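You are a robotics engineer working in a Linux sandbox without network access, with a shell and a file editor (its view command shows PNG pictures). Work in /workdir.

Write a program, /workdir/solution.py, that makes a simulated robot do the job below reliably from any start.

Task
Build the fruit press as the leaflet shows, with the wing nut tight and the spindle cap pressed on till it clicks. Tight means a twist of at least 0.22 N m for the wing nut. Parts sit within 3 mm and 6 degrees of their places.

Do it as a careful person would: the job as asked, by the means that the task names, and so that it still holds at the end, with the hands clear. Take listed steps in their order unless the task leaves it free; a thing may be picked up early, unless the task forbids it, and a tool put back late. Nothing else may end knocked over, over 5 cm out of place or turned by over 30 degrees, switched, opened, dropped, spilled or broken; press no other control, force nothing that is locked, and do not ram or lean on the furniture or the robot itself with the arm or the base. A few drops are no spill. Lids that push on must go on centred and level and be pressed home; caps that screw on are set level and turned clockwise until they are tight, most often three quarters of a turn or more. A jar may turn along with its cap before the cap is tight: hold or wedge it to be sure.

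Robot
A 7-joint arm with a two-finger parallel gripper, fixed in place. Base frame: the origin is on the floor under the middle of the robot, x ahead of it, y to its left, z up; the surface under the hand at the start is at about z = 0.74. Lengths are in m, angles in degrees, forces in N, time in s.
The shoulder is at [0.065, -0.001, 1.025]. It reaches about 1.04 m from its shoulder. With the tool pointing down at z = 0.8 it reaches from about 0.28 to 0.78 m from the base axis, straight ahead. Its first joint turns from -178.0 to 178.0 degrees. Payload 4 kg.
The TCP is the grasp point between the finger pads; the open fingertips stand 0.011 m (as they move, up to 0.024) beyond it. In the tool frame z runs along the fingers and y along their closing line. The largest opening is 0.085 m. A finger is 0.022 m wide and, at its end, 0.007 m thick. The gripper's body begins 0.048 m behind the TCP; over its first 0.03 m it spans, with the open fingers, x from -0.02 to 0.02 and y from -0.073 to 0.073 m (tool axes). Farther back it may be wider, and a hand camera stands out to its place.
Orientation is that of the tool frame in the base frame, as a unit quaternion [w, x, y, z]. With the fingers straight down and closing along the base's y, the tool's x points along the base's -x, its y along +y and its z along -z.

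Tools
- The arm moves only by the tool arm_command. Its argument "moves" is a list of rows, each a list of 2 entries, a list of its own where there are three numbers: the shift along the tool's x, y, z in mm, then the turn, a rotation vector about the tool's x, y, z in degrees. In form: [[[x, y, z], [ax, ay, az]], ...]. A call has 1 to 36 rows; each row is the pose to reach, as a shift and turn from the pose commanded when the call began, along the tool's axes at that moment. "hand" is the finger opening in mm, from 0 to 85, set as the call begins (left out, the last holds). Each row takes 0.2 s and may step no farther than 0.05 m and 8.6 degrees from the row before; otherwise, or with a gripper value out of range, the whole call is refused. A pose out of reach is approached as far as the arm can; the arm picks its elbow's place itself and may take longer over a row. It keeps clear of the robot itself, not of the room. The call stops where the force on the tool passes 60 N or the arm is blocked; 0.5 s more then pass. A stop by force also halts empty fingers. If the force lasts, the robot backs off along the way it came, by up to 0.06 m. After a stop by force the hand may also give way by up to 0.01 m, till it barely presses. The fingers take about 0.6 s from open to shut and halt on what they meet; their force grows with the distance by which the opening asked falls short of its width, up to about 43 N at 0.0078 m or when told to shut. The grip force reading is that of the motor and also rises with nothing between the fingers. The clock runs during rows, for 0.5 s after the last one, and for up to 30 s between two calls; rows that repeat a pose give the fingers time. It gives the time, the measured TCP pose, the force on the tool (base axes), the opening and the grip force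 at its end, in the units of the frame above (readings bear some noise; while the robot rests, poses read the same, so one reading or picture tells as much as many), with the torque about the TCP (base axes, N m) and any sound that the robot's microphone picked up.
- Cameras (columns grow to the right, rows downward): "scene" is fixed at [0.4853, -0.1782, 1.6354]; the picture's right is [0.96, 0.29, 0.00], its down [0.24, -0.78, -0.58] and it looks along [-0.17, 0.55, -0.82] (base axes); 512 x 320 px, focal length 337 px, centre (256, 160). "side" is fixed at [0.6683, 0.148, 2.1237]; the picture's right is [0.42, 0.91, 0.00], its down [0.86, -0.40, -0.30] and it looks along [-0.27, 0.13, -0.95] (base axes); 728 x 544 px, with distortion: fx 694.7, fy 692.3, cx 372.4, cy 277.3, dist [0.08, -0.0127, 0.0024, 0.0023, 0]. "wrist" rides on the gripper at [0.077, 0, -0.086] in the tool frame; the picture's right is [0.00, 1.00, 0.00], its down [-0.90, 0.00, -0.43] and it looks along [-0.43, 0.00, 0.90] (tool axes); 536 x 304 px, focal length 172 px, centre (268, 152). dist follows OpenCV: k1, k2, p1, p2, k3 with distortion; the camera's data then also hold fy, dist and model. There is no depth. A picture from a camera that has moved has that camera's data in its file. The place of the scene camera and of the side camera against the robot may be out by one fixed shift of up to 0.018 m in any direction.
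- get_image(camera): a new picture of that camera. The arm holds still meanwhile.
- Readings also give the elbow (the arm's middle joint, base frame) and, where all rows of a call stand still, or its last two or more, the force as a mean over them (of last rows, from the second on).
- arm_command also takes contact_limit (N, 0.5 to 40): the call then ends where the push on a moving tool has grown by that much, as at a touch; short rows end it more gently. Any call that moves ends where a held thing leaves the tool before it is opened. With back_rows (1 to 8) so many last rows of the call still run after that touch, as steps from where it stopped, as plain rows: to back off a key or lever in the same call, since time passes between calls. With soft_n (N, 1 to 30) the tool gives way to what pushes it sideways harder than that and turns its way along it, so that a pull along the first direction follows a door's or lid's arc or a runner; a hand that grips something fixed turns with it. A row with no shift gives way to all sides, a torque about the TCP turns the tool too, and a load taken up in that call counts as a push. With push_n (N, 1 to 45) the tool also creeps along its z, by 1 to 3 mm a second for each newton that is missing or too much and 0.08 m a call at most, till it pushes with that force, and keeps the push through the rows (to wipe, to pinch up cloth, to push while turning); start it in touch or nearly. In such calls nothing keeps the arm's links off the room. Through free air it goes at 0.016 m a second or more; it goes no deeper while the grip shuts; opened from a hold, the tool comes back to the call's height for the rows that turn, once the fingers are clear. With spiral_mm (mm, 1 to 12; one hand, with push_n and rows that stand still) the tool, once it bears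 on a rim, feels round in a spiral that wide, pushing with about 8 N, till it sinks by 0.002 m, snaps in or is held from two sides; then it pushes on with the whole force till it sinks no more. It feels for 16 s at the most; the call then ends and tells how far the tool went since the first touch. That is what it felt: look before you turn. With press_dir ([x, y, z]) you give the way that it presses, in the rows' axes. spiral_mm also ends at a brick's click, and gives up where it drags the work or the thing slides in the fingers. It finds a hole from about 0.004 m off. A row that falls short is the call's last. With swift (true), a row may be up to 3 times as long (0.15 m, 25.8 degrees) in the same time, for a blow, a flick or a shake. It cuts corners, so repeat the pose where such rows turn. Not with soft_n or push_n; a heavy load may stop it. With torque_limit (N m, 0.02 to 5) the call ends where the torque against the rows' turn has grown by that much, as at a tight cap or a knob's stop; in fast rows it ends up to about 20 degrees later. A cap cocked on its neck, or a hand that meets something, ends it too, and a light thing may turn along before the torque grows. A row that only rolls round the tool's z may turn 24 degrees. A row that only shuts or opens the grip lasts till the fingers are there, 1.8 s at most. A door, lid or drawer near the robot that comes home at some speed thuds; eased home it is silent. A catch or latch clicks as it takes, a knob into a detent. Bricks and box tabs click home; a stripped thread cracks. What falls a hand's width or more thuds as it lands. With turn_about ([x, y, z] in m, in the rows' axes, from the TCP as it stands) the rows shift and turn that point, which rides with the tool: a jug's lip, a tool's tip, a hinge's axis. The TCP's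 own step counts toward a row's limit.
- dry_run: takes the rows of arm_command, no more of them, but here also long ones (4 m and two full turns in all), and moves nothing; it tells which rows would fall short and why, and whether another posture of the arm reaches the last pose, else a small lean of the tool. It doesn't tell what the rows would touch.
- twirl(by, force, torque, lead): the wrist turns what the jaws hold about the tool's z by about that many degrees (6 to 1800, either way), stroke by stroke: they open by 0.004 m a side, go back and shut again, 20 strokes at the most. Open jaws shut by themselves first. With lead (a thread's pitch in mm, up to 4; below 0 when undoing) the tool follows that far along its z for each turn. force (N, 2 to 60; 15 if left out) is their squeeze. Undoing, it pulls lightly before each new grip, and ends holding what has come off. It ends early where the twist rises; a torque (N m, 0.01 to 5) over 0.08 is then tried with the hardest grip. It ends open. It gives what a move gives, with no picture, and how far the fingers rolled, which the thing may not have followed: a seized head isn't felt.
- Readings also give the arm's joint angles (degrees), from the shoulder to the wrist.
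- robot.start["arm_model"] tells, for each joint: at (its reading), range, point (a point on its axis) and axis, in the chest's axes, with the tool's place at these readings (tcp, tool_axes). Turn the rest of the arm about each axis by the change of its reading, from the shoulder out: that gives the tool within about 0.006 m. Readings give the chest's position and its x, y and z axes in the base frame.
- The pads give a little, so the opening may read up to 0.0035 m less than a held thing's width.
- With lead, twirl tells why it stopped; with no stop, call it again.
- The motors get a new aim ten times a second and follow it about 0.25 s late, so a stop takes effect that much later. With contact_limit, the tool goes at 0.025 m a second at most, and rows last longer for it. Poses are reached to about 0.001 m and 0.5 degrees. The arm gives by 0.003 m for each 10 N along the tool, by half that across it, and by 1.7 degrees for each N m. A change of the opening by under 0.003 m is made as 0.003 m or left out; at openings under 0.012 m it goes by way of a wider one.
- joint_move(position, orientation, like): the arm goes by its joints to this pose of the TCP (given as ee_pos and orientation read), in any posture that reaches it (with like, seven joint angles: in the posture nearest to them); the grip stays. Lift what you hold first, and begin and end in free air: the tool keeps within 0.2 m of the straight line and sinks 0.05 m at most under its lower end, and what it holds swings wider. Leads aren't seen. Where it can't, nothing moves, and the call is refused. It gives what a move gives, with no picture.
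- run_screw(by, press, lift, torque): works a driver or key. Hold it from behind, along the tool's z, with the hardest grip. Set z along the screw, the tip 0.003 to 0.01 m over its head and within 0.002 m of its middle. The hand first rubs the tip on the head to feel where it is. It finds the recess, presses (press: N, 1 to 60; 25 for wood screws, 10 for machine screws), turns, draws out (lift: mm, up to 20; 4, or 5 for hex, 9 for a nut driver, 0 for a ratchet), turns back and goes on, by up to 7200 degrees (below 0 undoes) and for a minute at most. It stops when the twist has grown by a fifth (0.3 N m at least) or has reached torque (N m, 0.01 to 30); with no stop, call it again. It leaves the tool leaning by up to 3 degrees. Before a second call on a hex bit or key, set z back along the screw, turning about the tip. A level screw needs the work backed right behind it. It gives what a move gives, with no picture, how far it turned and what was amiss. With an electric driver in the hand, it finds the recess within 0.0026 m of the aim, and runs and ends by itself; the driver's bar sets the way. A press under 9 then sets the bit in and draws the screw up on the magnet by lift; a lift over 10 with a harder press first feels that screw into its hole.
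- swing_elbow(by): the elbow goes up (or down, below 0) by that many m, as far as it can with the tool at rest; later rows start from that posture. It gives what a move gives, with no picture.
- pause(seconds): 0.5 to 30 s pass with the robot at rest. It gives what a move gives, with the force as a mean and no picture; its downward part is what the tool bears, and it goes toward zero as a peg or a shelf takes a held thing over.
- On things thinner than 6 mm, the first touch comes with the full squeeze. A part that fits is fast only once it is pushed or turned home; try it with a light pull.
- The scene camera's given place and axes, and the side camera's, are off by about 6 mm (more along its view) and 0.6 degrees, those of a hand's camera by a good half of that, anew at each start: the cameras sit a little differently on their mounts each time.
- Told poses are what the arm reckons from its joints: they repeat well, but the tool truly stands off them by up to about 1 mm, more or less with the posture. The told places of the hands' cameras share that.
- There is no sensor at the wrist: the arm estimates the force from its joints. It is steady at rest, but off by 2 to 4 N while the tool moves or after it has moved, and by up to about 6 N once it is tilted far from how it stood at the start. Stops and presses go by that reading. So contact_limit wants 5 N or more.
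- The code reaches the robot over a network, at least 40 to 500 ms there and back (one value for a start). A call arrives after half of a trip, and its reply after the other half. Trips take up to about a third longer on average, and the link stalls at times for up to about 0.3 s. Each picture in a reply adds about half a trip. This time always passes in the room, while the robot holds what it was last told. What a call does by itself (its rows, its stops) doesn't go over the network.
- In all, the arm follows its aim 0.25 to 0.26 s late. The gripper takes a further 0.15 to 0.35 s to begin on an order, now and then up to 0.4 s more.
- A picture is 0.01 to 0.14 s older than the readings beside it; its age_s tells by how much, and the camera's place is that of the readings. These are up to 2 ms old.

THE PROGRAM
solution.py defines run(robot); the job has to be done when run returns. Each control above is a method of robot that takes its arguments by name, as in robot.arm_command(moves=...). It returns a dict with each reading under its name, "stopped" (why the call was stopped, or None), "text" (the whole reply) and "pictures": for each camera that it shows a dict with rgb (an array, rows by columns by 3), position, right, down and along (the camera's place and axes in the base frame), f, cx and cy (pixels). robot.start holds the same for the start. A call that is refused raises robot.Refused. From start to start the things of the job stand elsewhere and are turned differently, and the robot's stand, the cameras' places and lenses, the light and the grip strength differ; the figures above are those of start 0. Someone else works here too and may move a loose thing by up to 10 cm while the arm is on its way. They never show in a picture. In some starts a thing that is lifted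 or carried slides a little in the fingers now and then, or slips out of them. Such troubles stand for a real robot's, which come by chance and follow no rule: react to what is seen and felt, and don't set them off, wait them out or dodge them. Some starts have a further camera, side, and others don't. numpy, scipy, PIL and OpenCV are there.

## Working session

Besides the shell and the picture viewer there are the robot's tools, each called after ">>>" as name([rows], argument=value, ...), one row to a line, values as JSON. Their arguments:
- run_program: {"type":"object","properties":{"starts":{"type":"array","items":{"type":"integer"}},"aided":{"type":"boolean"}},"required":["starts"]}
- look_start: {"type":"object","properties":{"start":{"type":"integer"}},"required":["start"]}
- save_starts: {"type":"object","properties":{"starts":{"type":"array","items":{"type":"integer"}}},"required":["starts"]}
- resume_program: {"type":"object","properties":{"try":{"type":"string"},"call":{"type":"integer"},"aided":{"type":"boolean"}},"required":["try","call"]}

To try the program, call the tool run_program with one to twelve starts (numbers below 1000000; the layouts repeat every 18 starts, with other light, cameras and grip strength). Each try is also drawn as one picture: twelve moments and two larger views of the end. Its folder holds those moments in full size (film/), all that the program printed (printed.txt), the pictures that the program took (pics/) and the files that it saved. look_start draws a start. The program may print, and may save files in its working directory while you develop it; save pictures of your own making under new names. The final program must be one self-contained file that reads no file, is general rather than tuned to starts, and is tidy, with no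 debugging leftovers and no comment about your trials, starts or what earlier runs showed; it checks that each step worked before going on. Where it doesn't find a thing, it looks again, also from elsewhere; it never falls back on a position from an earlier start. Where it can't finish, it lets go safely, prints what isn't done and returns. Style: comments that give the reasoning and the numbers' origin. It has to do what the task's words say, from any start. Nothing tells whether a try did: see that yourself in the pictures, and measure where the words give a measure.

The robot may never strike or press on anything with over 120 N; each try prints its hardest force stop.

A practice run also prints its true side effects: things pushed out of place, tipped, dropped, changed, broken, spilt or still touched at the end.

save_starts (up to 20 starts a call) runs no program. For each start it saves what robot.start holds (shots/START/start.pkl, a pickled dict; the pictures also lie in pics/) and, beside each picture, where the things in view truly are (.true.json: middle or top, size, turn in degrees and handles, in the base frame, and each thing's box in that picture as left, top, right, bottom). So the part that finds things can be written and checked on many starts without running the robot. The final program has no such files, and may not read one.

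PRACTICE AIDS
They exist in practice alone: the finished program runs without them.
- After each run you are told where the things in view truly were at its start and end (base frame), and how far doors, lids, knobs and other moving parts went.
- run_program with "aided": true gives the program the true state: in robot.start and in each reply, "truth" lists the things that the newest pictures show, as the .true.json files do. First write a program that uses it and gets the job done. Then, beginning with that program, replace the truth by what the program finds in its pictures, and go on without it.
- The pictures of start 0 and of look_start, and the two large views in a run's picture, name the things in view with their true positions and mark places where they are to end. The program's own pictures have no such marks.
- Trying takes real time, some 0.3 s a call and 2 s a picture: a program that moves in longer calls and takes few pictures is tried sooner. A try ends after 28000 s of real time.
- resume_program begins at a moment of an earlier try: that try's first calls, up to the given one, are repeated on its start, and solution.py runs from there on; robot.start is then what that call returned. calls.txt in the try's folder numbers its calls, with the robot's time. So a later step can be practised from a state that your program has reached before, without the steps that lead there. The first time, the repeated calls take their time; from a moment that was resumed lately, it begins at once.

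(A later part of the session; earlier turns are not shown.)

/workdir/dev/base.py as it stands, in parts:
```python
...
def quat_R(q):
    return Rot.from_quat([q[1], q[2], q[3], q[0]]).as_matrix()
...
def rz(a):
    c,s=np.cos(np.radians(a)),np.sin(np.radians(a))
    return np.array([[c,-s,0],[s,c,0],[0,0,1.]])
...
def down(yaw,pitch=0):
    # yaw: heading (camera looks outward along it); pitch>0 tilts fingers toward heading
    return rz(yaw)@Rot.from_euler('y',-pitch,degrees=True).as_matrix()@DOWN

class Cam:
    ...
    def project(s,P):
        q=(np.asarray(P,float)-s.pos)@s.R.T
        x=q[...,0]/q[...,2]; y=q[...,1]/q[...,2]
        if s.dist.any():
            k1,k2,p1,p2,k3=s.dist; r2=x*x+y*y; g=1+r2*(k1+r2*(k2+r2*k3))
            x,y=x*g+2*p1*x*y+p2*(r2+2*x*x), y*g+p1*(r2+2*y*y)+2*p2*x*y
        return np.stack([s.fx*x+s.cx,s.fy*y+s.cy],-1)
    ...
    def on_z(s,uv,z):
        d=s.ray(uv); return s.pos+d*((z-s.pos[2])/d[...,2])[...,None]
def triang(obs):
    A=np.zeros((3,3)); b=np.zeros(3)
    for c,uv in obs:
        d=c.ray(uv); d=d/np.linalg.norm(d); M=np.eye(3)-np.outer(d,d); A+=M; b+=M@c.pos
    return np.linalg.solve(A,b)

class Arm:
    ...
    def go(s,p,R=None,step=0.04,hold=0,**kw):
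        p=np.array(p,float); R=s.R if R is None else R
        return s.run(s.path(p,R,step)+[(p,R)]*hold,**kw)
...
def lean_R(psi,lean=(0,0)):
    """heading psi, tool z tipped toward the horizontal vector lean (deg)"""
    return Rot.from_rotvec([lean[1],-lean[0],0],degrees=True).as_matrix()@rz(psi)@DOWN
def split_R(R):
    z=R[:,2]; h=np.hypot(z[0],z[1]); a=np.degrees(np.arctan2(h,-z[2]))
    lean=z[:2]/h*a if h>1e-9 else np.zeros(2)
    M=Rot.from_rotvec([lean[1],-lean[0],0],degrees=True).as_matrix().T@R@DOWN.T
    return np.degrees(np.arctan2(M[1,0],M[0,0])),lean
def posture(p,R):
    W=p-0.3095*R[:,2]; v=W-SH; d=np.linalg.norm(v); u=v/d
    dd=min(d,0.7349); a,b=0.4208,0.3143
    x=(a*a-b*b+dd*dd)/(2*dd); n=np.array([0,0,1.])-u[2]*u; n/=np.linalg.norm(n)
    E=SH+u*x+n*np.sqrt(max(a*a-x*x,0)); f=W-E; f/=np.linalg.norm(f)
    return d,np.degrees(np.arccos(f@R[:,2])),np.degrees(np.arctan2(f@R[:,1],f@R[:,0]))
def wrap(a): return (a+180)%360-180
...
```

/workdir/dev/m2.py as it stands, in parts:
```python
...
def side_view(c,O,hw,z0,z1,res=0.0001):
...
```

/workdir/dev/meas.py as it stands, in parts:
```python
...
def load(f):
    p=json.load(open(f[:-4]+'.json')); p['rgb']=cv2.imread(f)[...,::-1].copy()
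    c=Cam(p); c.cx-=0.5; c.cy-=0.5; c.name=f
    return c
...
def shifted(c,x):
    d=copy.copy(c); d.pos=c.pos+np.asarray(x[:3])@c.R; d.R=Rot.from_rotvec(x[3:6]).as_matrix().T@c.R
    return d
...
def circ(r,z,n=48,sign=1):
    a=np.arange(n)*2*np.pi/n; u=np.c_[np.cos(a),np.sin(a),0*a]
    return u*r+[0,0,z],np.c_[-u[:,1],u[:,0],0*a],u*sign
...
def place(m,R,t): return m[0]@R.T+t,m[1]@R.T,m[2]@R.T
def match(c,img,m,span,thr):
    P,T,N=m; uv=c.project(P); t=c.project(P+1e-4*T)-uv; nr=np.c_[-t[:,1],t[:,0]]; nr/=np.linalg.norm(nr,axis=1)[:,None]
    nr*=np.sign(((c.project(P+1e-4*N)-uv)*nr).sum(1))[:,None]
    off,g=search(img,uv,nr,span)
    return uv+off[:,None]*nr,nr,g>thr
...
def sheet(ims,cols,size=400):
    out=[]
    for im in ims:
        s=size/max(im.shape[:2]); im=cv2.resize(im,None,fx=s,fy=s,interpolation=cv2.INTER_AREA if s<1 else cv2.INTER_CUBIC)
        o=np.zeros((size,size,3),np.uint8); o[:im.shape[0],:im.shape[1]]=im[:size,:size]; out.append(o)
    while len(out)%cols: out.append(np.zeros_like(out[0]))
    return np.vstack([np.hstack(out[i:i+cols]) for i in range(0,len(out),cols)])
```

View /workdir/v/a.png

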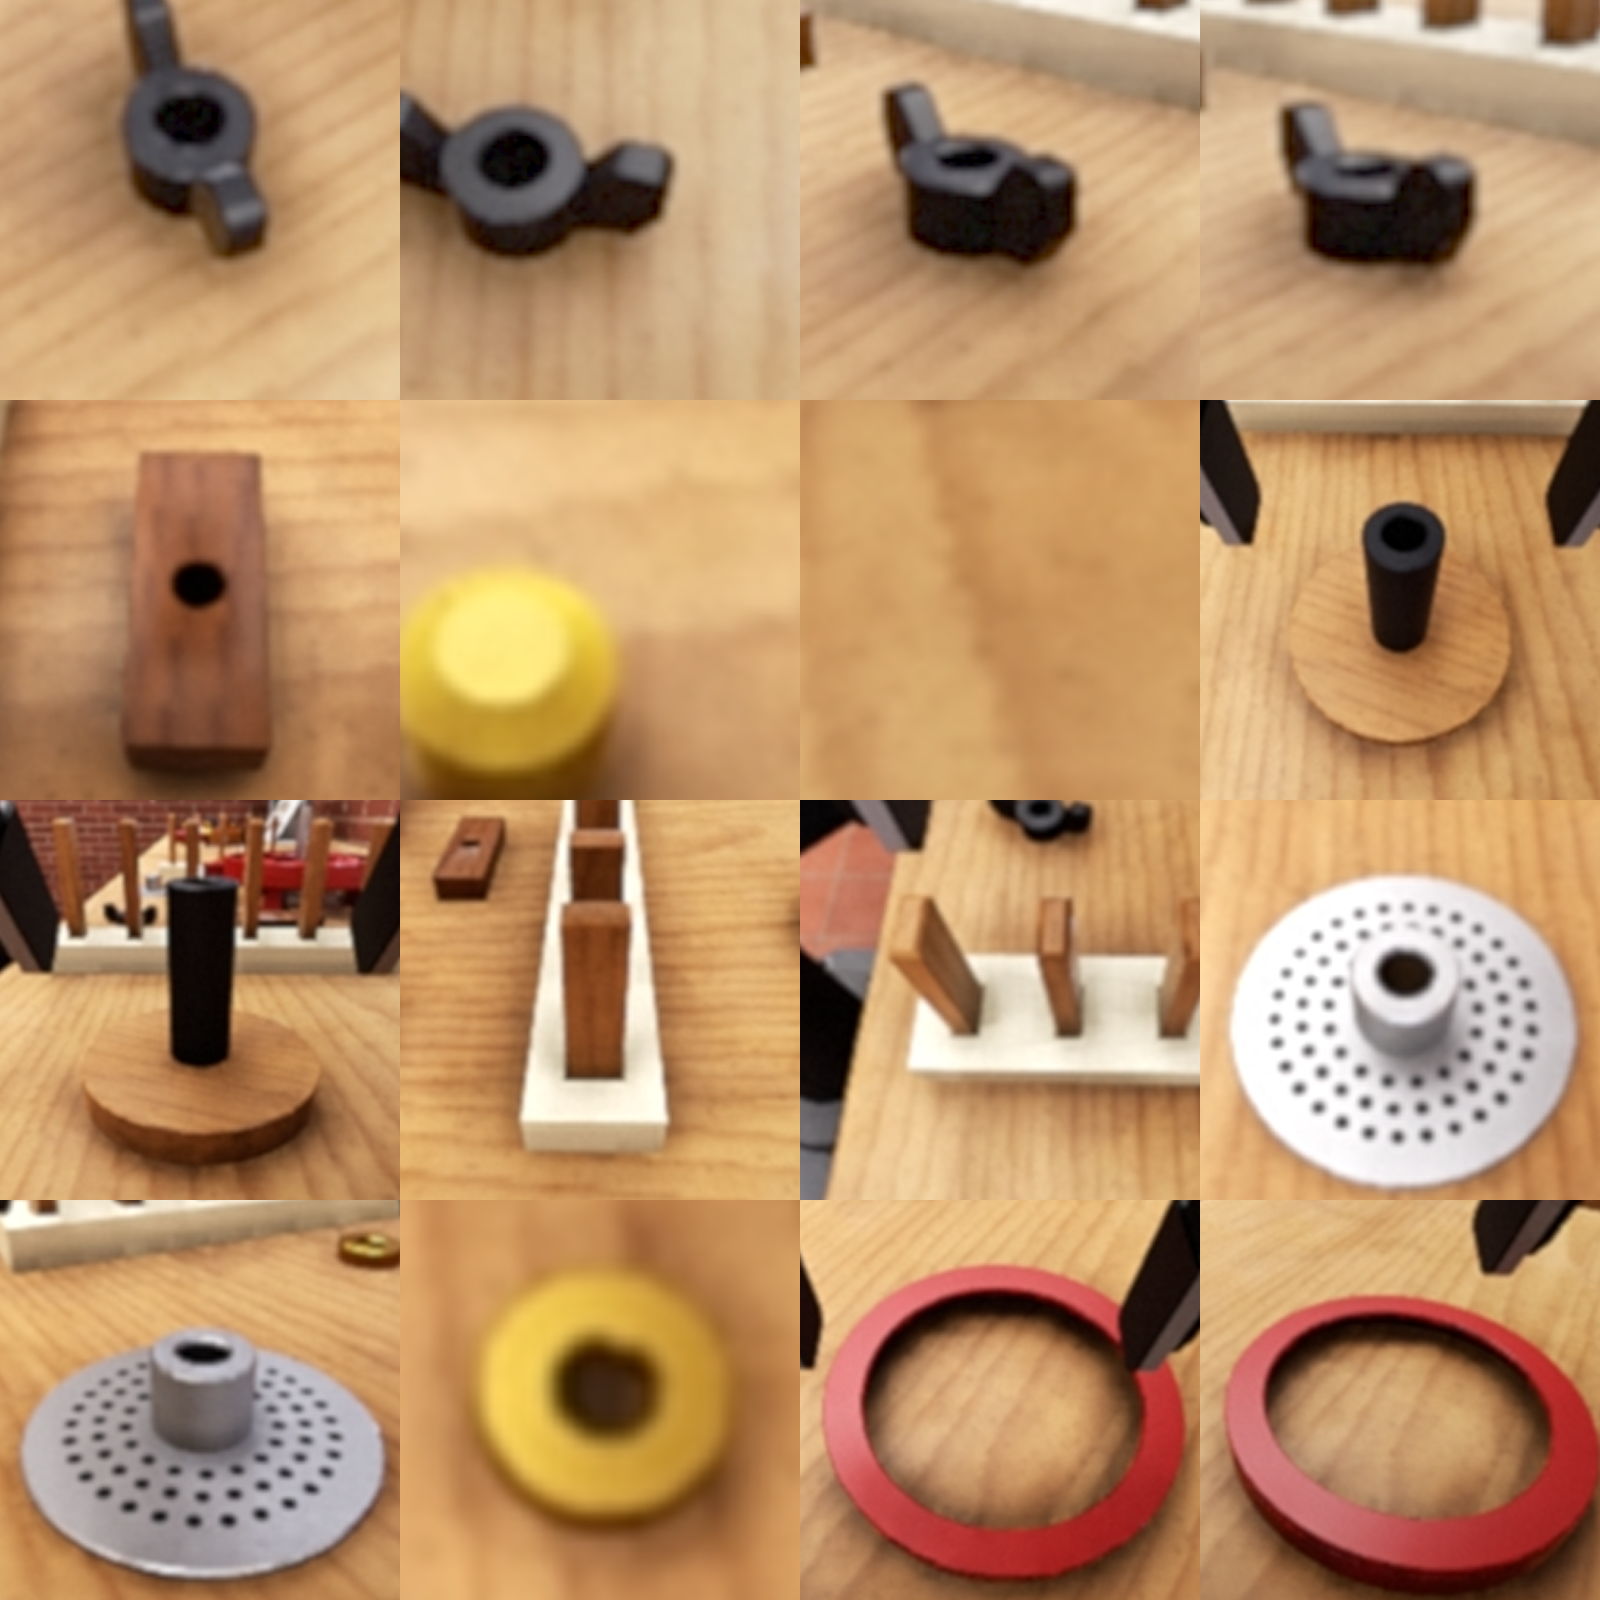

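View /workdir/v/b.png

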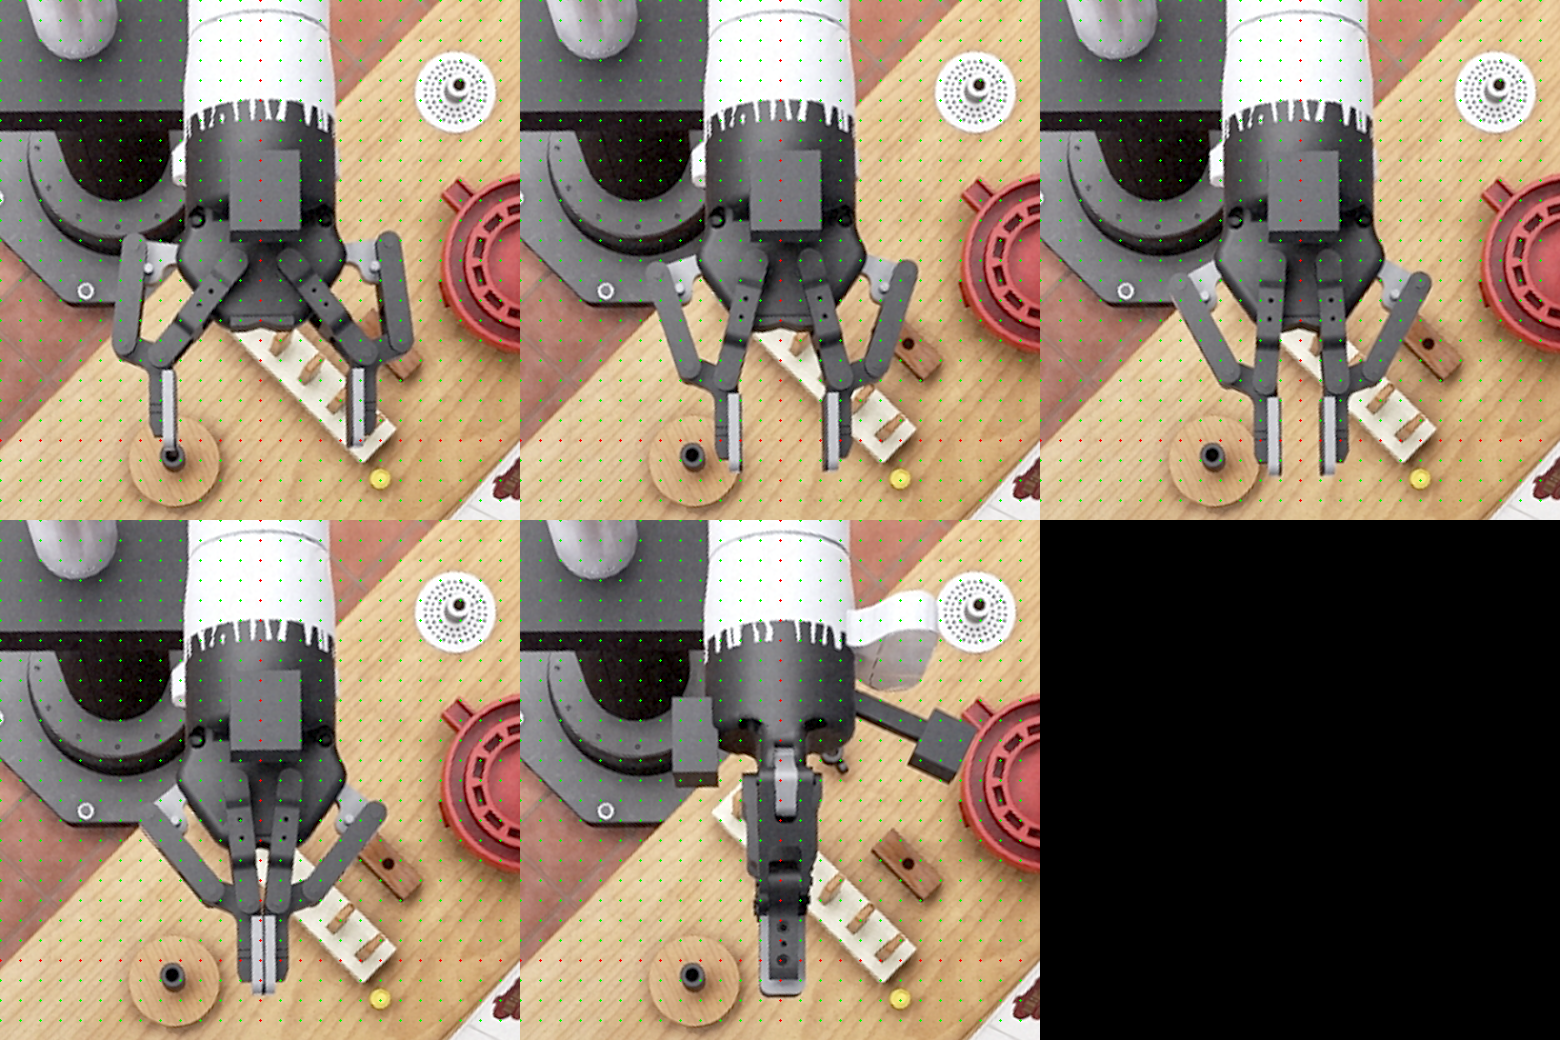

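```bash
cd /workdir/dev; cat > m4.py <<'EOF'
from meas import *
np.set_printoptions(suppress=True,linewidth=200)
x=np.load('cal0.npy')
def C(k,run='005'): return shifted(load(f'/workdir/runs/{run}_start0/pics/{k}_wrist.png'),x)
def top(c,O,z,hw,res,g=1):
    u=np.arange(-hw,hw,res); P=np.array([O[0],O[1],z])+u[None,:,None]*np.array([1.,0,0])-u[:,None,None]*np.array([0,1.,0]); m=c.project(P).astype(np.float32)
    im=cv2.remap(c.rgb[...,::-1].copy(),m[...,0],m[...,1],cv2.INTER_CUBIC); return (255*(im/255.)**g).astype(np.uint8)
def fitc(cs,ch,O,z,r,sign,name,fixz=False):
    y=np.array([*O,z,r]); imgs=[(c.rgb.astype(np.float32)/255)**2.2@np.array(ch,np.float32) for c in cs]
    for span in (5,4,3,2,2):
        M=lambda y:place(circ(y[3],z if fixz else y[2],60,sign),np.eye(3),[y[0],y[1],0])
        ms=[match(c,i,M(y),span,0.002) for c,i in zip(cs,imgs)]
        s=least_squares(lambda y:np.concatenate([((c.project(M(y)[0])-m[0])*m[1]).sum(1)[m[2]] for c,m in zip(cs,ms)]),y,loss='cauchy',f_scale=0.3,x_scale=1e-3); y=s.x
    print(name,np.round(y*1000,2),np.median(abs(s.fun)).round(2)); return y
if __name__=='__main__':
    d=[C('052'),C('055')]
    fitc(d,[0,0,1],[.146,.418],.743,.045,-1,'disc'); fitc(d,[0,1,0],[.146,.418],.764,.0065,1,'disc bore')
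    d=[C('037'),C('039'),C('058','002')]
    fitc(d[:1]+d[2:],[1,0,0],[.551,.105],.825,.012,1,'tube',True); fitc(d[:1],[0,0,1],[.551,.105],.825,.0065,1,'tube bore',True)
    d=[C('064'),C('066')]
    fitc(d,[1,-2,0],[.061,.736],.757,.053,1,'hoop in');fitc(d,[1,-2,0],[.061,.736],.757,.069,-1,'hoop out',True)
    fitc([C('022'),C('037','002')],[1,0,0],[.426,.34],.76,.0065,1,'block bore',True)
    fitc([C('058')],[1,0,0],[.205,.57],.75,.0065,1,'collar bore',True)
    d=[C(k) for k in('003','008','014')]+[C('026','002')]
    O=d[0].on_z(d[0].project([.284,.253,.755])+np.array([12,81])/200*.035*172.4/((np.array([.284,.253,.755])-d[0].pos)@d[0].R[2]),.756)
    y=fitc(d,[0,0,1],O[:2],.756,.0055,1,'nut bore')
    from m2 import side_view
    ims=[top(d[0],y,y[2],.04,.0002,.6),top(d[1],y,.766,.04,.0002,.6)]
    for c,O,hw in [(C('039'),y[:2],.04),(C('008'),y[:2],.04),(C('039'),[.551,.105],.06),(C('055'),[.146,.418],.05)]:
        ims.append(side_view(c,np.array(O),hw,.72,.72+2*hw,hw/200))
    c=C('027'); c2=C('031','002'); 
    O=triang([(c,c.project([.636,.28,.75])+np.array([100,-50])/200*.02*172.4/((np.array([.636,.28,.75])-c.pos)@c.R[2])),(c2,np.array([535-(68+(1215-800)/2),303-284/2]))]); print('cap top',O)
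    ims+=[top(c,O,O[2],.02,.0001),side_view(c2,O[:2],.02,.73,.77,.0001)]
    cv2.imwrite('/workdir/v/a.png',sheet(ims,4,400))
EOF
python3 m4.py
```

```text
disc [146.35 418.7  742.6   44.36] 0.15
disc bore [146.43 418.64 763.57   7.07] 0.14
tube [551.58 104.12 825.47  12.39] 0.31
tube bore [ 551.89  104.2  -173.06    7.35] 0.12
hoop in [ 61.18 735.86 756.15  54.02] 0.18
hoop out [ 61.24 735.77 756.88  68.59] 0.22
block bore [ 426.83  340.06 -175.28    6.84] 0.28
collar bore [  205.24   570.   -2142.26     7.09] 0.09
nut bore [301.16 257.78 755.39   7.11] 0.19
cap top [0.64927215 0.27993875 0.75577937]
```

View /workdir/v/a.png

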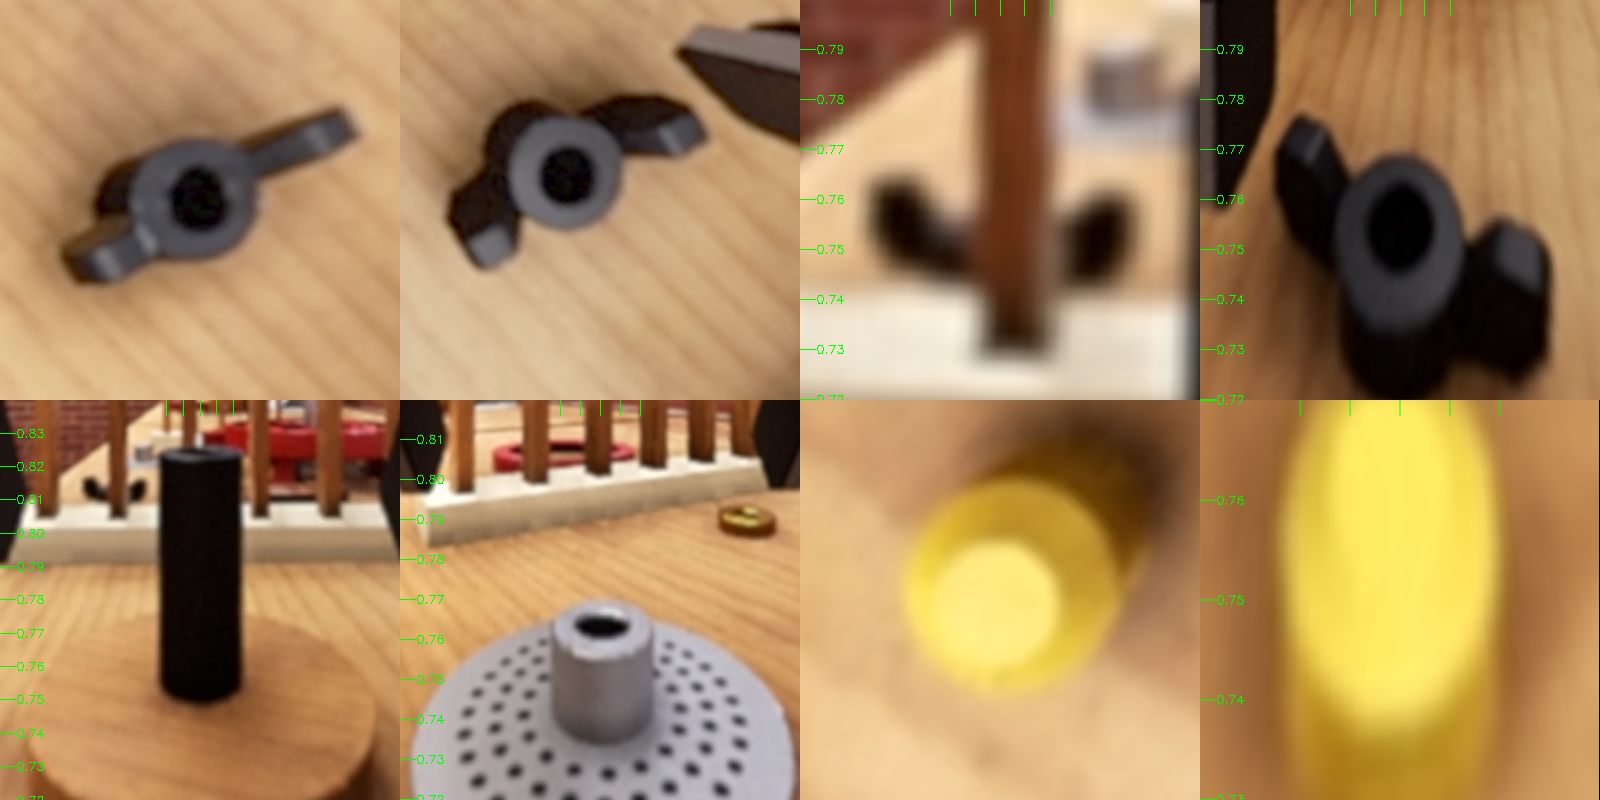

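```bash
cd /workdir; cat > dev/hand.py <<'EOF'
class Hand:
    def __init__(s,robot):
        s.robot=robot; s.take(robot.start)
    def take(s,r):
        s.r=r; s.p=np.array(r['ee_pos'],float); s.R=quat_R(r['orientation']); s.f=np.array(r['ft_force']); return r
    def send(s,poses,**kw):
        for i in range(0,len(poses),36):
            rows=[[(1000*s.R.T@(p-s.p)).tolist(), Rot.from_matrix(s.R.T@R).as_rotvec(degrees=True).tolist()] for p,R in poses[i:i+36]]
            s.take(s.robot.arm_command(moves=rows,**kw))
            if s.r['stopped']: break
        return s.r
    def line(s,p,R=None,step=0.04,hold=0,**kw):
        p=np.array(p,float); R=s.R if R is None else R
        rv=Rot.from_matrix(s.R.T@R).as_rotvec()
        n=max(1,int(np.ceil(max(np.linalg.norm(p-s.p)/step,np.degrees(np.linalg.norm(rv))/8))))
        return s.send([(s.p+(p-s.p)*k/n,s.R@Rot.from_rotvec(rv*k/n).as_matrix()) for k in range(1,n+1)]+[(p,R)]*hold,**kw)
    def travel(s,p,R,**kw):
        p=np.array(p,float); s0,l0=split_R(s.R); s1,l1=split_R(R)
        az=lambda q:np.degrees(np.arctan2(q[1],q[0]-0.06))
        want=(posture(p,R)[2]-s.r['joint angles'][6])+az(p)-az(s.p)
        ds=want+wrap(s1-s0-want)
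        n=max(1,int(np.ceil(max(np.linalg.norm(p-s.p)/0.04,(abs(ds)+np.linalg.norm(l1-l0))/8))))
        return s.send([(s.p+(p-s.p)*k/n,lean_R(s0+ds*k/n,l0+(l1-l0)*k/n)) for k in range(1,n+1)],**kw)
    def err(s,p,R): return np.round(1000*(s.p-p),1),np.round(Rot.from_matrix(s.R@R.T).as_rotvec(degrees=True),2)
    def settle(s,p,R,n=3,name=''):
        for k in range(n):
            s.line(p,R); e=s.err(p,R); print('  settle',name,*e)
            if abs(e[0]).max()<0.25 and abs(e[1]).max()<0.15: break
    def grip(s,mm): return s.send([(s.p,s.R)],hand=mm)
    def up(s,z,**kw): return s.line([s.p[0],s.p[1],z],**kw)
    def log(s,name):
        r=s.r; print(name,'t',r['t'],r['ee_pos'],'F',r['ft_force'],'T',r['ft_torque'],'gap',r['finger_gap'],r['grasp_force'],r['stopped'],[l for l in r['text'].split('\n') if l.split(':')[0] not in('t','ee_pos','orientation','ft_force','ft_torque','finger_gap','grasp_force','joint angles','elbow','chest position','chest axes',"joints allow a turn about the tool's z of")])
    def pic(s,cam='wrist'):
        r=s.robot.get_image(camera=cam); s.truth=r.get('truth'); return r['pictures'][cam]
    def true(s,name):
        t=s.truth['things'] if isinstance(s.truth,dict) else s.truth
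        return [x for x in t if x['name']==name]
def U(a): return rz(a)[:,0]
def Z(z): return np.array([0,0,z])
S=np.array([0.3468,0.4883,0]); SYAW=-45
EOF
cat > dev/e4.py <<'EOF'
def run(robot):
    h=Hand(robot)
    D=np.array([0.1464,0.4187,0])
    R=down(150,38); 
    h.travel(D+Z(0.9),R,hand=50); h.line(D+Z(0.82),R); h.pic(); t=h.true('drain disc')[0]; print(t)
    if np.linalg.norm(np.array(t['centre'][:2])-D[:2])>0.002:
        D=np.r_[t['centre'][:2],0]; h.up(0.9); h.line(D+Z(0.9),R); h.line(D+Z(0.82),R)
    off=-0.006*U(150)
    h.settle(D+off+Z(0.79),R); h.line(D+off+Z(0.7715),R,step=0.01); h.log('at disc'); h.pic()
    h.grip(0); h.log('gripped'); h.up(0.85,step=0.02); h.log('lifted'); h.pic(); print(h.true('drain disc'))
    h.up(1.0); R=down(100,38); off=-0.006*U(100)
    h.travel(S+off+Z(1.0),R); h.settle(S+off+Z(0.992),R); h.pic(); print(h.true('drain disc')); h.log('over')
    for z in (0.975,0.92,0.86,0.825):
        h.line(S+off+Z(z),R,step=0.01,contact_limit=6); h.log('down'); print(h.err(S+off+Z(z),R))
        if h.r['stopped']: break
    h.line(S+off+Z(0.805),R,step=0.003,contact_limit=6); h.log('seat'); h.pic(); print(h.true('drain disc'))
    h.grip(36); h.log('open'); h.line(h.p-0.04*R[:,2],R); h.up(1.0); h.pic(); print(h.true('drain disc'))
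    # staves, by their width
    A=np.array([0.397,0.190,0]); step=0.044*U(45)
    for k,(slot,g,ox) in enumerate([(195,0.015,0),(255,0.015,0),(225,0.010,0),(165,0.015,0.008)]):
        P=A+step*k; R=down(225,0)
        h.travel(P+Z(0.95),R,hand=36); h.settle(P+ox*R[:,0]+Z(0.875),R); h.pic()
        h.line(P+ox*R[:,0]+Z(0.841+0.0237-g),R,step=0.01); h.grip(0); h.log('stave grip'); 
        h.up(h.p[2]+0.03,step=0.01); h.log('out'); h.pic(); h.up(1.08)
        R=down(slot+180); T=S+0.058*U(slot)+ox*R[:,0]; z0=0.796+0.095+0.0237-g
        h.travel(T+Z(1.08),R); h.line(T+Z(z0+0.02),R); h.settle(T+Z(z0+0.003),R); h.pic(); h.log('over slot %.4f'%z0)
        h.line(T+Z(z0-0.02),R,step=0.002,contact_limit=6); h.log('in'); print('depth',z0-h.p[2]); h.pic()
        h.grip(25); h.log('open'); h.up(0.97,step=0.02); h.pic(); print([(t['centre'],t['yaw'],t['tilt'],t['foot_top_z']) for t in h.true('oak stave') if np.linalg.norm(np.array(t['centre'][:2])-S[:2])<0.1])
        h.up(1.02)
EOF
cat dev/base.py dev/hand.py dev/e4.py > solution.py
```

```text
(no output)
```

>>> run_program(starts=[0], aided=true)

```text
start 0: the program ran to its end; ended at 169 s after 115 calls; force stops 0; side effects: none; picture: runs/006_start0/film.png
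truly, at the start (base frame, m): press stand middle [0.337, 0.479, 0.847], turned -45.0 degrees; drain disc middle [0.146, 0.418, 0.752], turned -35.0 degrees; pressing plate middle [0.551, 0.105, 0.782], turned -156.0 degrees; basket hoop middle [0.061, 0.736, 0.748], turned -133.0 degrees; pressing block middle [0.426, 0.34, 0.75], turned -136.0 degrees; thrust collar middle [0.205, 0.57, 0.745], turned -10.0 degrees; oak stave middle [0.22, 0.682, 0.793], turned -53.0 degrees; oak stave middle [0.491, 0.283, 0.793], turned -45.0 degrees; oak stave middle [0.115, 0.602, 0.793], turned -53.0 degrees; oak stave middle [0.397, 0.19, 0.793], turned -45.0 degrees; oak stave middle [0.522, 0.314, 0.793], turned -45.0 degrees; oak stave middle [0.15, 0.629, 0.793], turned -53.0 degrees; oak stave middle [0.428, 0.221, 0.793], turned -45.0 degrees; oak stave middle [0.045, 0.549, 0.793], turned -53.0 degrees; oak stave middle [0.185, 0.656, 0.793], turned -53.0 degrees; oak stave middle [0.459, 0.252, 0.793], turned -45.0 degrees
truly, at the end (base frame, m): press stand middle [0.337, 0.479, 0.847], turned -45.0 degrees; drain disc middle [0.347, 0.488, 0.794], turned -86.0 degrees; pressing plate middle [0.551, 0.105, 0.782], turned -156.0 degrees; basket hoop middle [0.061, 0.736, 0.748], turned -133.0 degrees; pressing block middle [0.426, 0.34, 0.75], turned -136.0 degrees; thrust collar middle [0.205, 0.57, 0.745], turned -10.0 degrees; oak stave middle [0.22, 0.682, 0.793], turned -53.0 degrees; oak stave middle [0.29, 0.503, 0.829], turned 75.0 degrees; oak stave middle [0.115, 0.602, 0.793], turned -53.0 degrees; oak stave middle [0.29, 0.473, 0.829], turned 105.0 degrees; oak stave middle [0.522, 0.314, 0.793], turned -45.0 degrees; oak stave middle [0.15, 0.629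, 0.793], turned -53.0 degrees; oak stave middle [0.331, 0.432, 0.829], turned 165.0 degrees; oak stave middle [0.045, 0.549, 0.793], turned -53.0 degrees; oak stave middle [0.185, 0.656, 0.793], turned -53.0 degrees; oak stave middle [0.306, 0.447, 0.829], turned 135.0 degrees
 None ['mean force: [-0.73, -0.2, 1.89]']
out t 118.8 [0.4583, 0.2519, 0.8855] F [0.6, -1.1, -1.8] T [0.07, 0.03, 0.02] gap 0.022 42.5 None []
  settle  [-0.6  0.6  0.7] [-0.11 -0.04 -0.08]
  settle  [-0.1 -0.7  0.5] [-0.11 -0.04  0.28]
  settle  [ 0.6  0.4 -0.6] [ 0.38  0.28 -0.23]
over slot 0.9047 t 130.9 [0.3064, 0.4477, 0.9071] F [-1.0, 0.2, -0.8] T [-0.07, -0.13, 0.08] gap 0.022 43.2 None []
in t 133.0 [0.3064, 0.4472, 0.9037] F [0.0, -0.2, 0.6] T [-0.13, -0.03, 0.08] gap 0.022 42.4 stopped in row 5: the force on the tool changed by as much as was asked; the commanded pose now lies on the row's line, as far along as the tool got ["stopped in row 5: the force on the tool changed by as much as was asked; the commanded pose now lies on the row's line, as far along as the tool got"]
depth 0.001000000000000112
open t 134.6 [0.3053, 0.4473, 0.9039] F [0.0, -0.8, 0.3] T [0.07, -0.01, -0.01] gap 0.0247 0.1 None ['mean force: [0.01, -0.65, 0.44]']
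[([0.291, 0.473, 0.829], 105.0, 0, [0.782, 0.877]), ([0.331, 0.432, 0.829], 165.0, 0, [0.782, 0.877]), ([0.306, 0.447, 0.829], 135.0, 0, [0.782, 0.877])]
  settle  [ 0.4 -0.4  0.7] [0.   0.   0.03]
  settle  [-0.6  0.7  0.3] [ 0.04 -0.11  0.03]
  settle  [-0.2 -0.4 -0.9] [ 0.04 -0.11  0.03]
stave grip t 149.3 [0.4964, 0.2887, 0.8498] F [0.1, -0.7, 0.1] T [0.08, -0.03, 0.03] gap 0.022 42.8 None ['mean force: [0.2, -0.69, 0.44]']
out t 150.8 [0.4962, 0.2885, 0.88] F [0.6, 0.0, -2.2] T [0.01, 0.13, 0.01] gap 0.022 42.6 None []
  settle  [-0.2  0.1  0.4] [-0.01 -0.11  0.05]
  settle  [-0.3  0.   0.7] [-0.13 -0.1   0.05]
  settle  [ 0.6  0.4 -0.3] [-0.17  0.48  0.05]
over slot 0.8997 t 161.7 [0.2836, 0.5058, 0.9024] F [0.6, -0.3, -0.4] T [0.02, 0.14, -0.09] gap 0.022 42.8 None []
in t 164.0 [0.2835, 0.5056, 0.8979] F [0.4, 0.7, 0.1] T [-0.2, 0.03, 0.03] gap 0.022 42.6 stopped in row 6: the force on the tool changed by as much as was asked; the commanded pose now lies on the row's line, as far along as the tool got ["stopped in row 6: the force on the tool changed by as much as was asked; the commanded pose now lies on the row's line, as far along as the tool got"]
depth 0.0018000000000000238
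open t 165.8 [0.2834, 0.5055, 0.8979] F [0.8, 0.3, -0.9] T [-0.03, 0.18, 0.06] gap 0.0247 0.1 None ['mean force: [0.74, 0.5, -0.48]']
[([0.29, 0.503, 0.829], 75.0, 0, [0.782, 0.877]), ([0.29, 0.473, 0.829], 105.0, 0, [0.782, 0.877]), ([0.331, 0.432, 0.829], 165.0, 0, [0.782, 0.877]), ([0.306, 0.447, 0.829], 135.0, 0, [0.782, 0.877])]
```

```bash
cd /workdir; sed 's/stopped in row \([0-9]*\): the force on the tool changed[^]]*\]/CONTACT \1/' runs/006_start0/printed.txt | cut -c1-220 | head -58
```

```text
{'name': 'drain disc', 'centre': [0.146, 0.418, 0.752], 'size': [0.09, 0.09, 0.024], 'yaw': -35.0, 'tilt': 0, 'foot_top_z': [0.74, 0.764]}
  settle  [0.9 0.2 0. ] [-0.04 -0.14 -0.29]
  settle  [-1.  -0.3 -0.2] [-0.05 -0.18  0.09]
  settle  [ 0.7  0.2 -0.2] [-0.08 -0.28  0.08]
at disc t 12.4 [0.151, 0.416, 0.7714] F [0.1, -2.2, 0.7] T [0.19, 0.02, -0.03] gap 0.0505 0.0 None []
gripped t 14.8 [0.1511, 0.4161, 0.7719] F [0.4, -2.1, 0.5] T [0.22, 0.07, -0.03] gap 0.0255 43.0 None ['mean force: [0.2, -2.31, 0.69]']
lifted t 16.4 [0.1511, 0.4164, 0.8504] F [-1.0, -1.0, -3.4] T [0.24, 0.22, -0.05] gap 0.0255 43.2 None []
[{'name': 'drain disc', 'centre': [0.146, 0.419, 0.83], 'size': [0.09, 0.09, 0.024], 'yaw': -36.0, 'tilt': 0, 'foot_top_z': [0.818, 0.842]}]
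  settle  [-0.4 -0.2 -0.8] [0.09 0.17 0.01]
  settle  [0.9 0.6 0.8] [ 0.12 -0.19  0.05]
  settle  [-0.3 -0.9  0.5] [ 0.03  0.26 -0.04]
[{'name': 'drain disc', 'centre': [0.346, 0.487, 0.972], 'size': [0.09, 0.09, 0.024], 'yaw': -86.0, 'tilt': 0, 'foot_top_z': [0.96, 0.985]}]
over t 24.2 [0.3475, 0.4815, 0.9925] F [0.2, -1.6, -2.2] T [0.23, 0.21, -0.05] gap 0.0255 42.9 None []
down t 26.0 [0.3478, 0.4833, 0.9744] F [0.2, -1.5, 0.4] T [0.04, 0.17, 0.04] gap 0.0255 42.6 None []
(array([-0. ,  0.9, -0.6]), array([-0.29, -0.46, -0.03]))
down t 28.9 [0.3473, 0.4823, 0.9198] F [0.4, -1.6, -0.3] T [0.09, 0.19, 0.15] gap 0.0255 43.3 None []
(array([-0.5, -0.1, -0.2]), array([-0.17,  0.25, -0.04]))
down t 32.1 [0.3483, 0.4825, 0.8599] F [0.7, -1.9, -0.8] T [0.14, 0.23, 0.09] gap 0.0255 43.1 None []
(array([ 0.5,  0.1, -0.1]), array([ 0.54, -0.02, -0.07]))
down t 34.2 [0.3474, 0.4822, 0.8258] F [0.7, -1.4, -0.6] T [0.15, 0.21, 0.15] gap 0.0255 42.4 None []
(array([-0.4, -0.2,  0.8]), array([ 0.04, -0.12,  0.08]))
seat t 36.4 [0.3481, 0.4825, 0.8141] F [0.2, -0.9, -0.2] T [0.18, 0.19, 0.13] gap 0.0255 42.9 CONTACT 7
[{'name': 'drain disc', 'centre': [0.347, 0.488, 0.794], 'size': [0.09, 0.09, 0.024], 'yaw': -86.0, 'tilt': 0, 'foot_top_z': [0.782, 0.806]}]
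open t 38.1 [0.348, 0.4825, 0.814] F [0.6, -1.4, -0.3] T [0.15, 0.25, 0.09] gap 0.0361 0.1 None ['mean force: [0.54, -1.34, -0.2]']
[{'name': 'drain disc', 'centre': [0.347, 0.488, 0.794], 'size': [0.09, 0.09, 0.024], 'yaw': -86.0, 'tilt': 0, 'foot_top_z': [0.782, 0.806]}]
  settle  [ 0.8  0.  -0.1] [-0.09  0.21 -0.44]
  settle  [-0.4 -0.4 -0.1] [0.06 0.15 0.03]
  settle  [ 0.2  0.7 -0.2] [0.06 0.15 0.03]
stave grip t 52.1 [0.3971, 0.1897, 0.8499] F [1.1, -0.3, 1.3] T [0.0, 0.14, 0.04] gap 0.022 43.1 None ['mean force: [1.05, -0.25, 1.01]']
out t 53.6 [0.3964, 0.19, 0.8798] F [0.4, -0.3, -1.7] T [0.01, 0.15, 0.05] gap 0.022 42.8 None []
  settle  [0.5 0.1 0.6] [-0.01  0.11  0.17]
  settle  [-0.9 -0.2 -0.8] [-0.13  0.1   0.17]
  settle  [ 0.4  0.1 -0.5] [-0.13  0.1   0.17]
over slot 0.8997 t 65.1 [0.2912, 0.4734, 0.9022] F [-1.0, 0.3, -0.1] T [-0.08, -0.2, 0.0] gap 0.022 43.3 None []
in t 68.3 [0.2911, 0.4739, 0.8861] F [-1.0, -0.4, 3.3] T [0.13, -0.1, -0.05] gap 0.022 42.5 CONTACT 11
depth 0.013600000000000056
open t 70.3 [0.2912, 0.4733, 0.8856] F [-0.1, 0.3, 1.3] T [-0.13, -0.09, 0.08] gap 0.0247 0.0 None ['mean force: [-0.47, 0.05, 1.86]']
[([0.291, 0.473, 0.829], 105.0, 0, [0.782, 0.877])]
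  settle  [-0.7  0.2 -0.3] [-0.11 -0.04  0.18]
  settle  [-0.6  0.4  0.1] [-0.11 -0.04  0.18]
  settle  [ 0.6 -0.4  0.1] [-0.11 -0.04 -0.33]
stave grip t 84.4 [0.428, 0.221, 0.8496] F [0.1, -1.2, 1.2] T [0.12, 0.03, 0.06] gap 0.022 42.9 None ['mean force: [0.12, -1.13, 1.01]']
out t 85.9 [0.428, 0.2217, 0.8797] F [0.0, 1.3, -1.0] T [-0.27, 0.09, -0.02] gap 0.022 43.1 None []
  settle  [-0.1 -0.2 -0.2] [ 0.    0.   -0.21]
  settle  [-0.1  0.1  0.7] [ 0.    0.   -0.11]
  settle  [ 0.3 -0.1  1.1] [-0.02 -0.16  0.46]
over slot 0.8997 t 97.7 [0.3321, 0.4322, 0.9038] F [-0.3, -0.7, 0.6] T [0.02, 0.08, -0.1] gap 0.022 42.3 None []
in t 101.3 [0.3317, 0.4323, 0.8856] F [0.0, -0.1, 2.1] T [-0.15, -0.03, 0.07] gap 0.022 42.4 CONTACT 12
depth 0.014100000000000001
open t 103.3 [0.3317, 0.4324, 0.8856] F [-0.1, 0.0, 1.8] T [-0.12, -0.01, 0.07] gap 0.0247 0.2 None ['mean force: [-0.04, 0.04, 1.76]']
[([0.291, 0.473, 0.829], 105.0, 0, [0.782, 0.877]), ([0.331, 0.432, 0.829], 165.0, 0, [0.782, 0.877])]
  settle  [ 0.3 -0.2  0.1] [-0.19  0.17  0.03]
  settle  [-0.   0.6  0.5] [-0.04  0.11  0.03]
  settle  [ 0.2 -0.3 -0.6] [-0.04  0.11  0.03]
stave grip t 117.2 [0.4584, 0.252, 0.855] F [-0.6, -0.2, 2.0] T [-0.06, -0.08, 0.0] gap 0.022 42.7 None ['mean force: [-0.73, -0.2, 1.89]']
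out t 118.8 [0.4583, 0.2519, 0.8855] F [0.6, -1.1, -1.8] T [0.07, 0.03, 0.02] gap 0.022 42.5 None []
  settle  [-0.6  0.6  0.7] [-0.11 -0.04 -0.08]
  settle  [-0.1 -0.7  0.5] [-0.11 -0.04  0.28]
```

```bash
cd /workdir; cat > dev/e5.py <<'EOF'
def run(robot):
    a=Arm(robot)
    P=np.array([0.3,0.4,1.0]); R=down(-120)
    travel(a,P,R)
    def st(name,d,**kw):
        a.go(a.p+np.array(d)*1e-3,**kw); print(name,d,*err(a),a.r['ft_force'],a.r['t'])
    for k in range(3): st('hold',[0,0,0])
    for k in range(4): st('tiny',[0.1,0,0])
    for k in range(4): st('tiny',[0.5,0,0])
    for k in range(3): st('back',[-0.5,0,0])
    for k in range(4): st('dn',[0,0,-3])
    st('hold',[0,0,0],hold=5)
    for k in range(3): st('up',[0,0,12]); st('dn',[0,0,-12])
    for k in range(3): st('dn slow',[0,0,-5],step=0.001,hold=2)
    for k in range(3): st('dn cl',[0,0,-5],step=0.002,contact_limit=10)
    st('grip',[0,0,0],hand=30); st('grip',[0,0,0],hand=50)
    for k in range(2): a.r=robot.pause(seconds=1); print('pause',*err(a),a.r['ft_force'])
EOF
cat dev/base.py dev/hand.py dev/e5.py > solution.py
```

```text
(no output)
```

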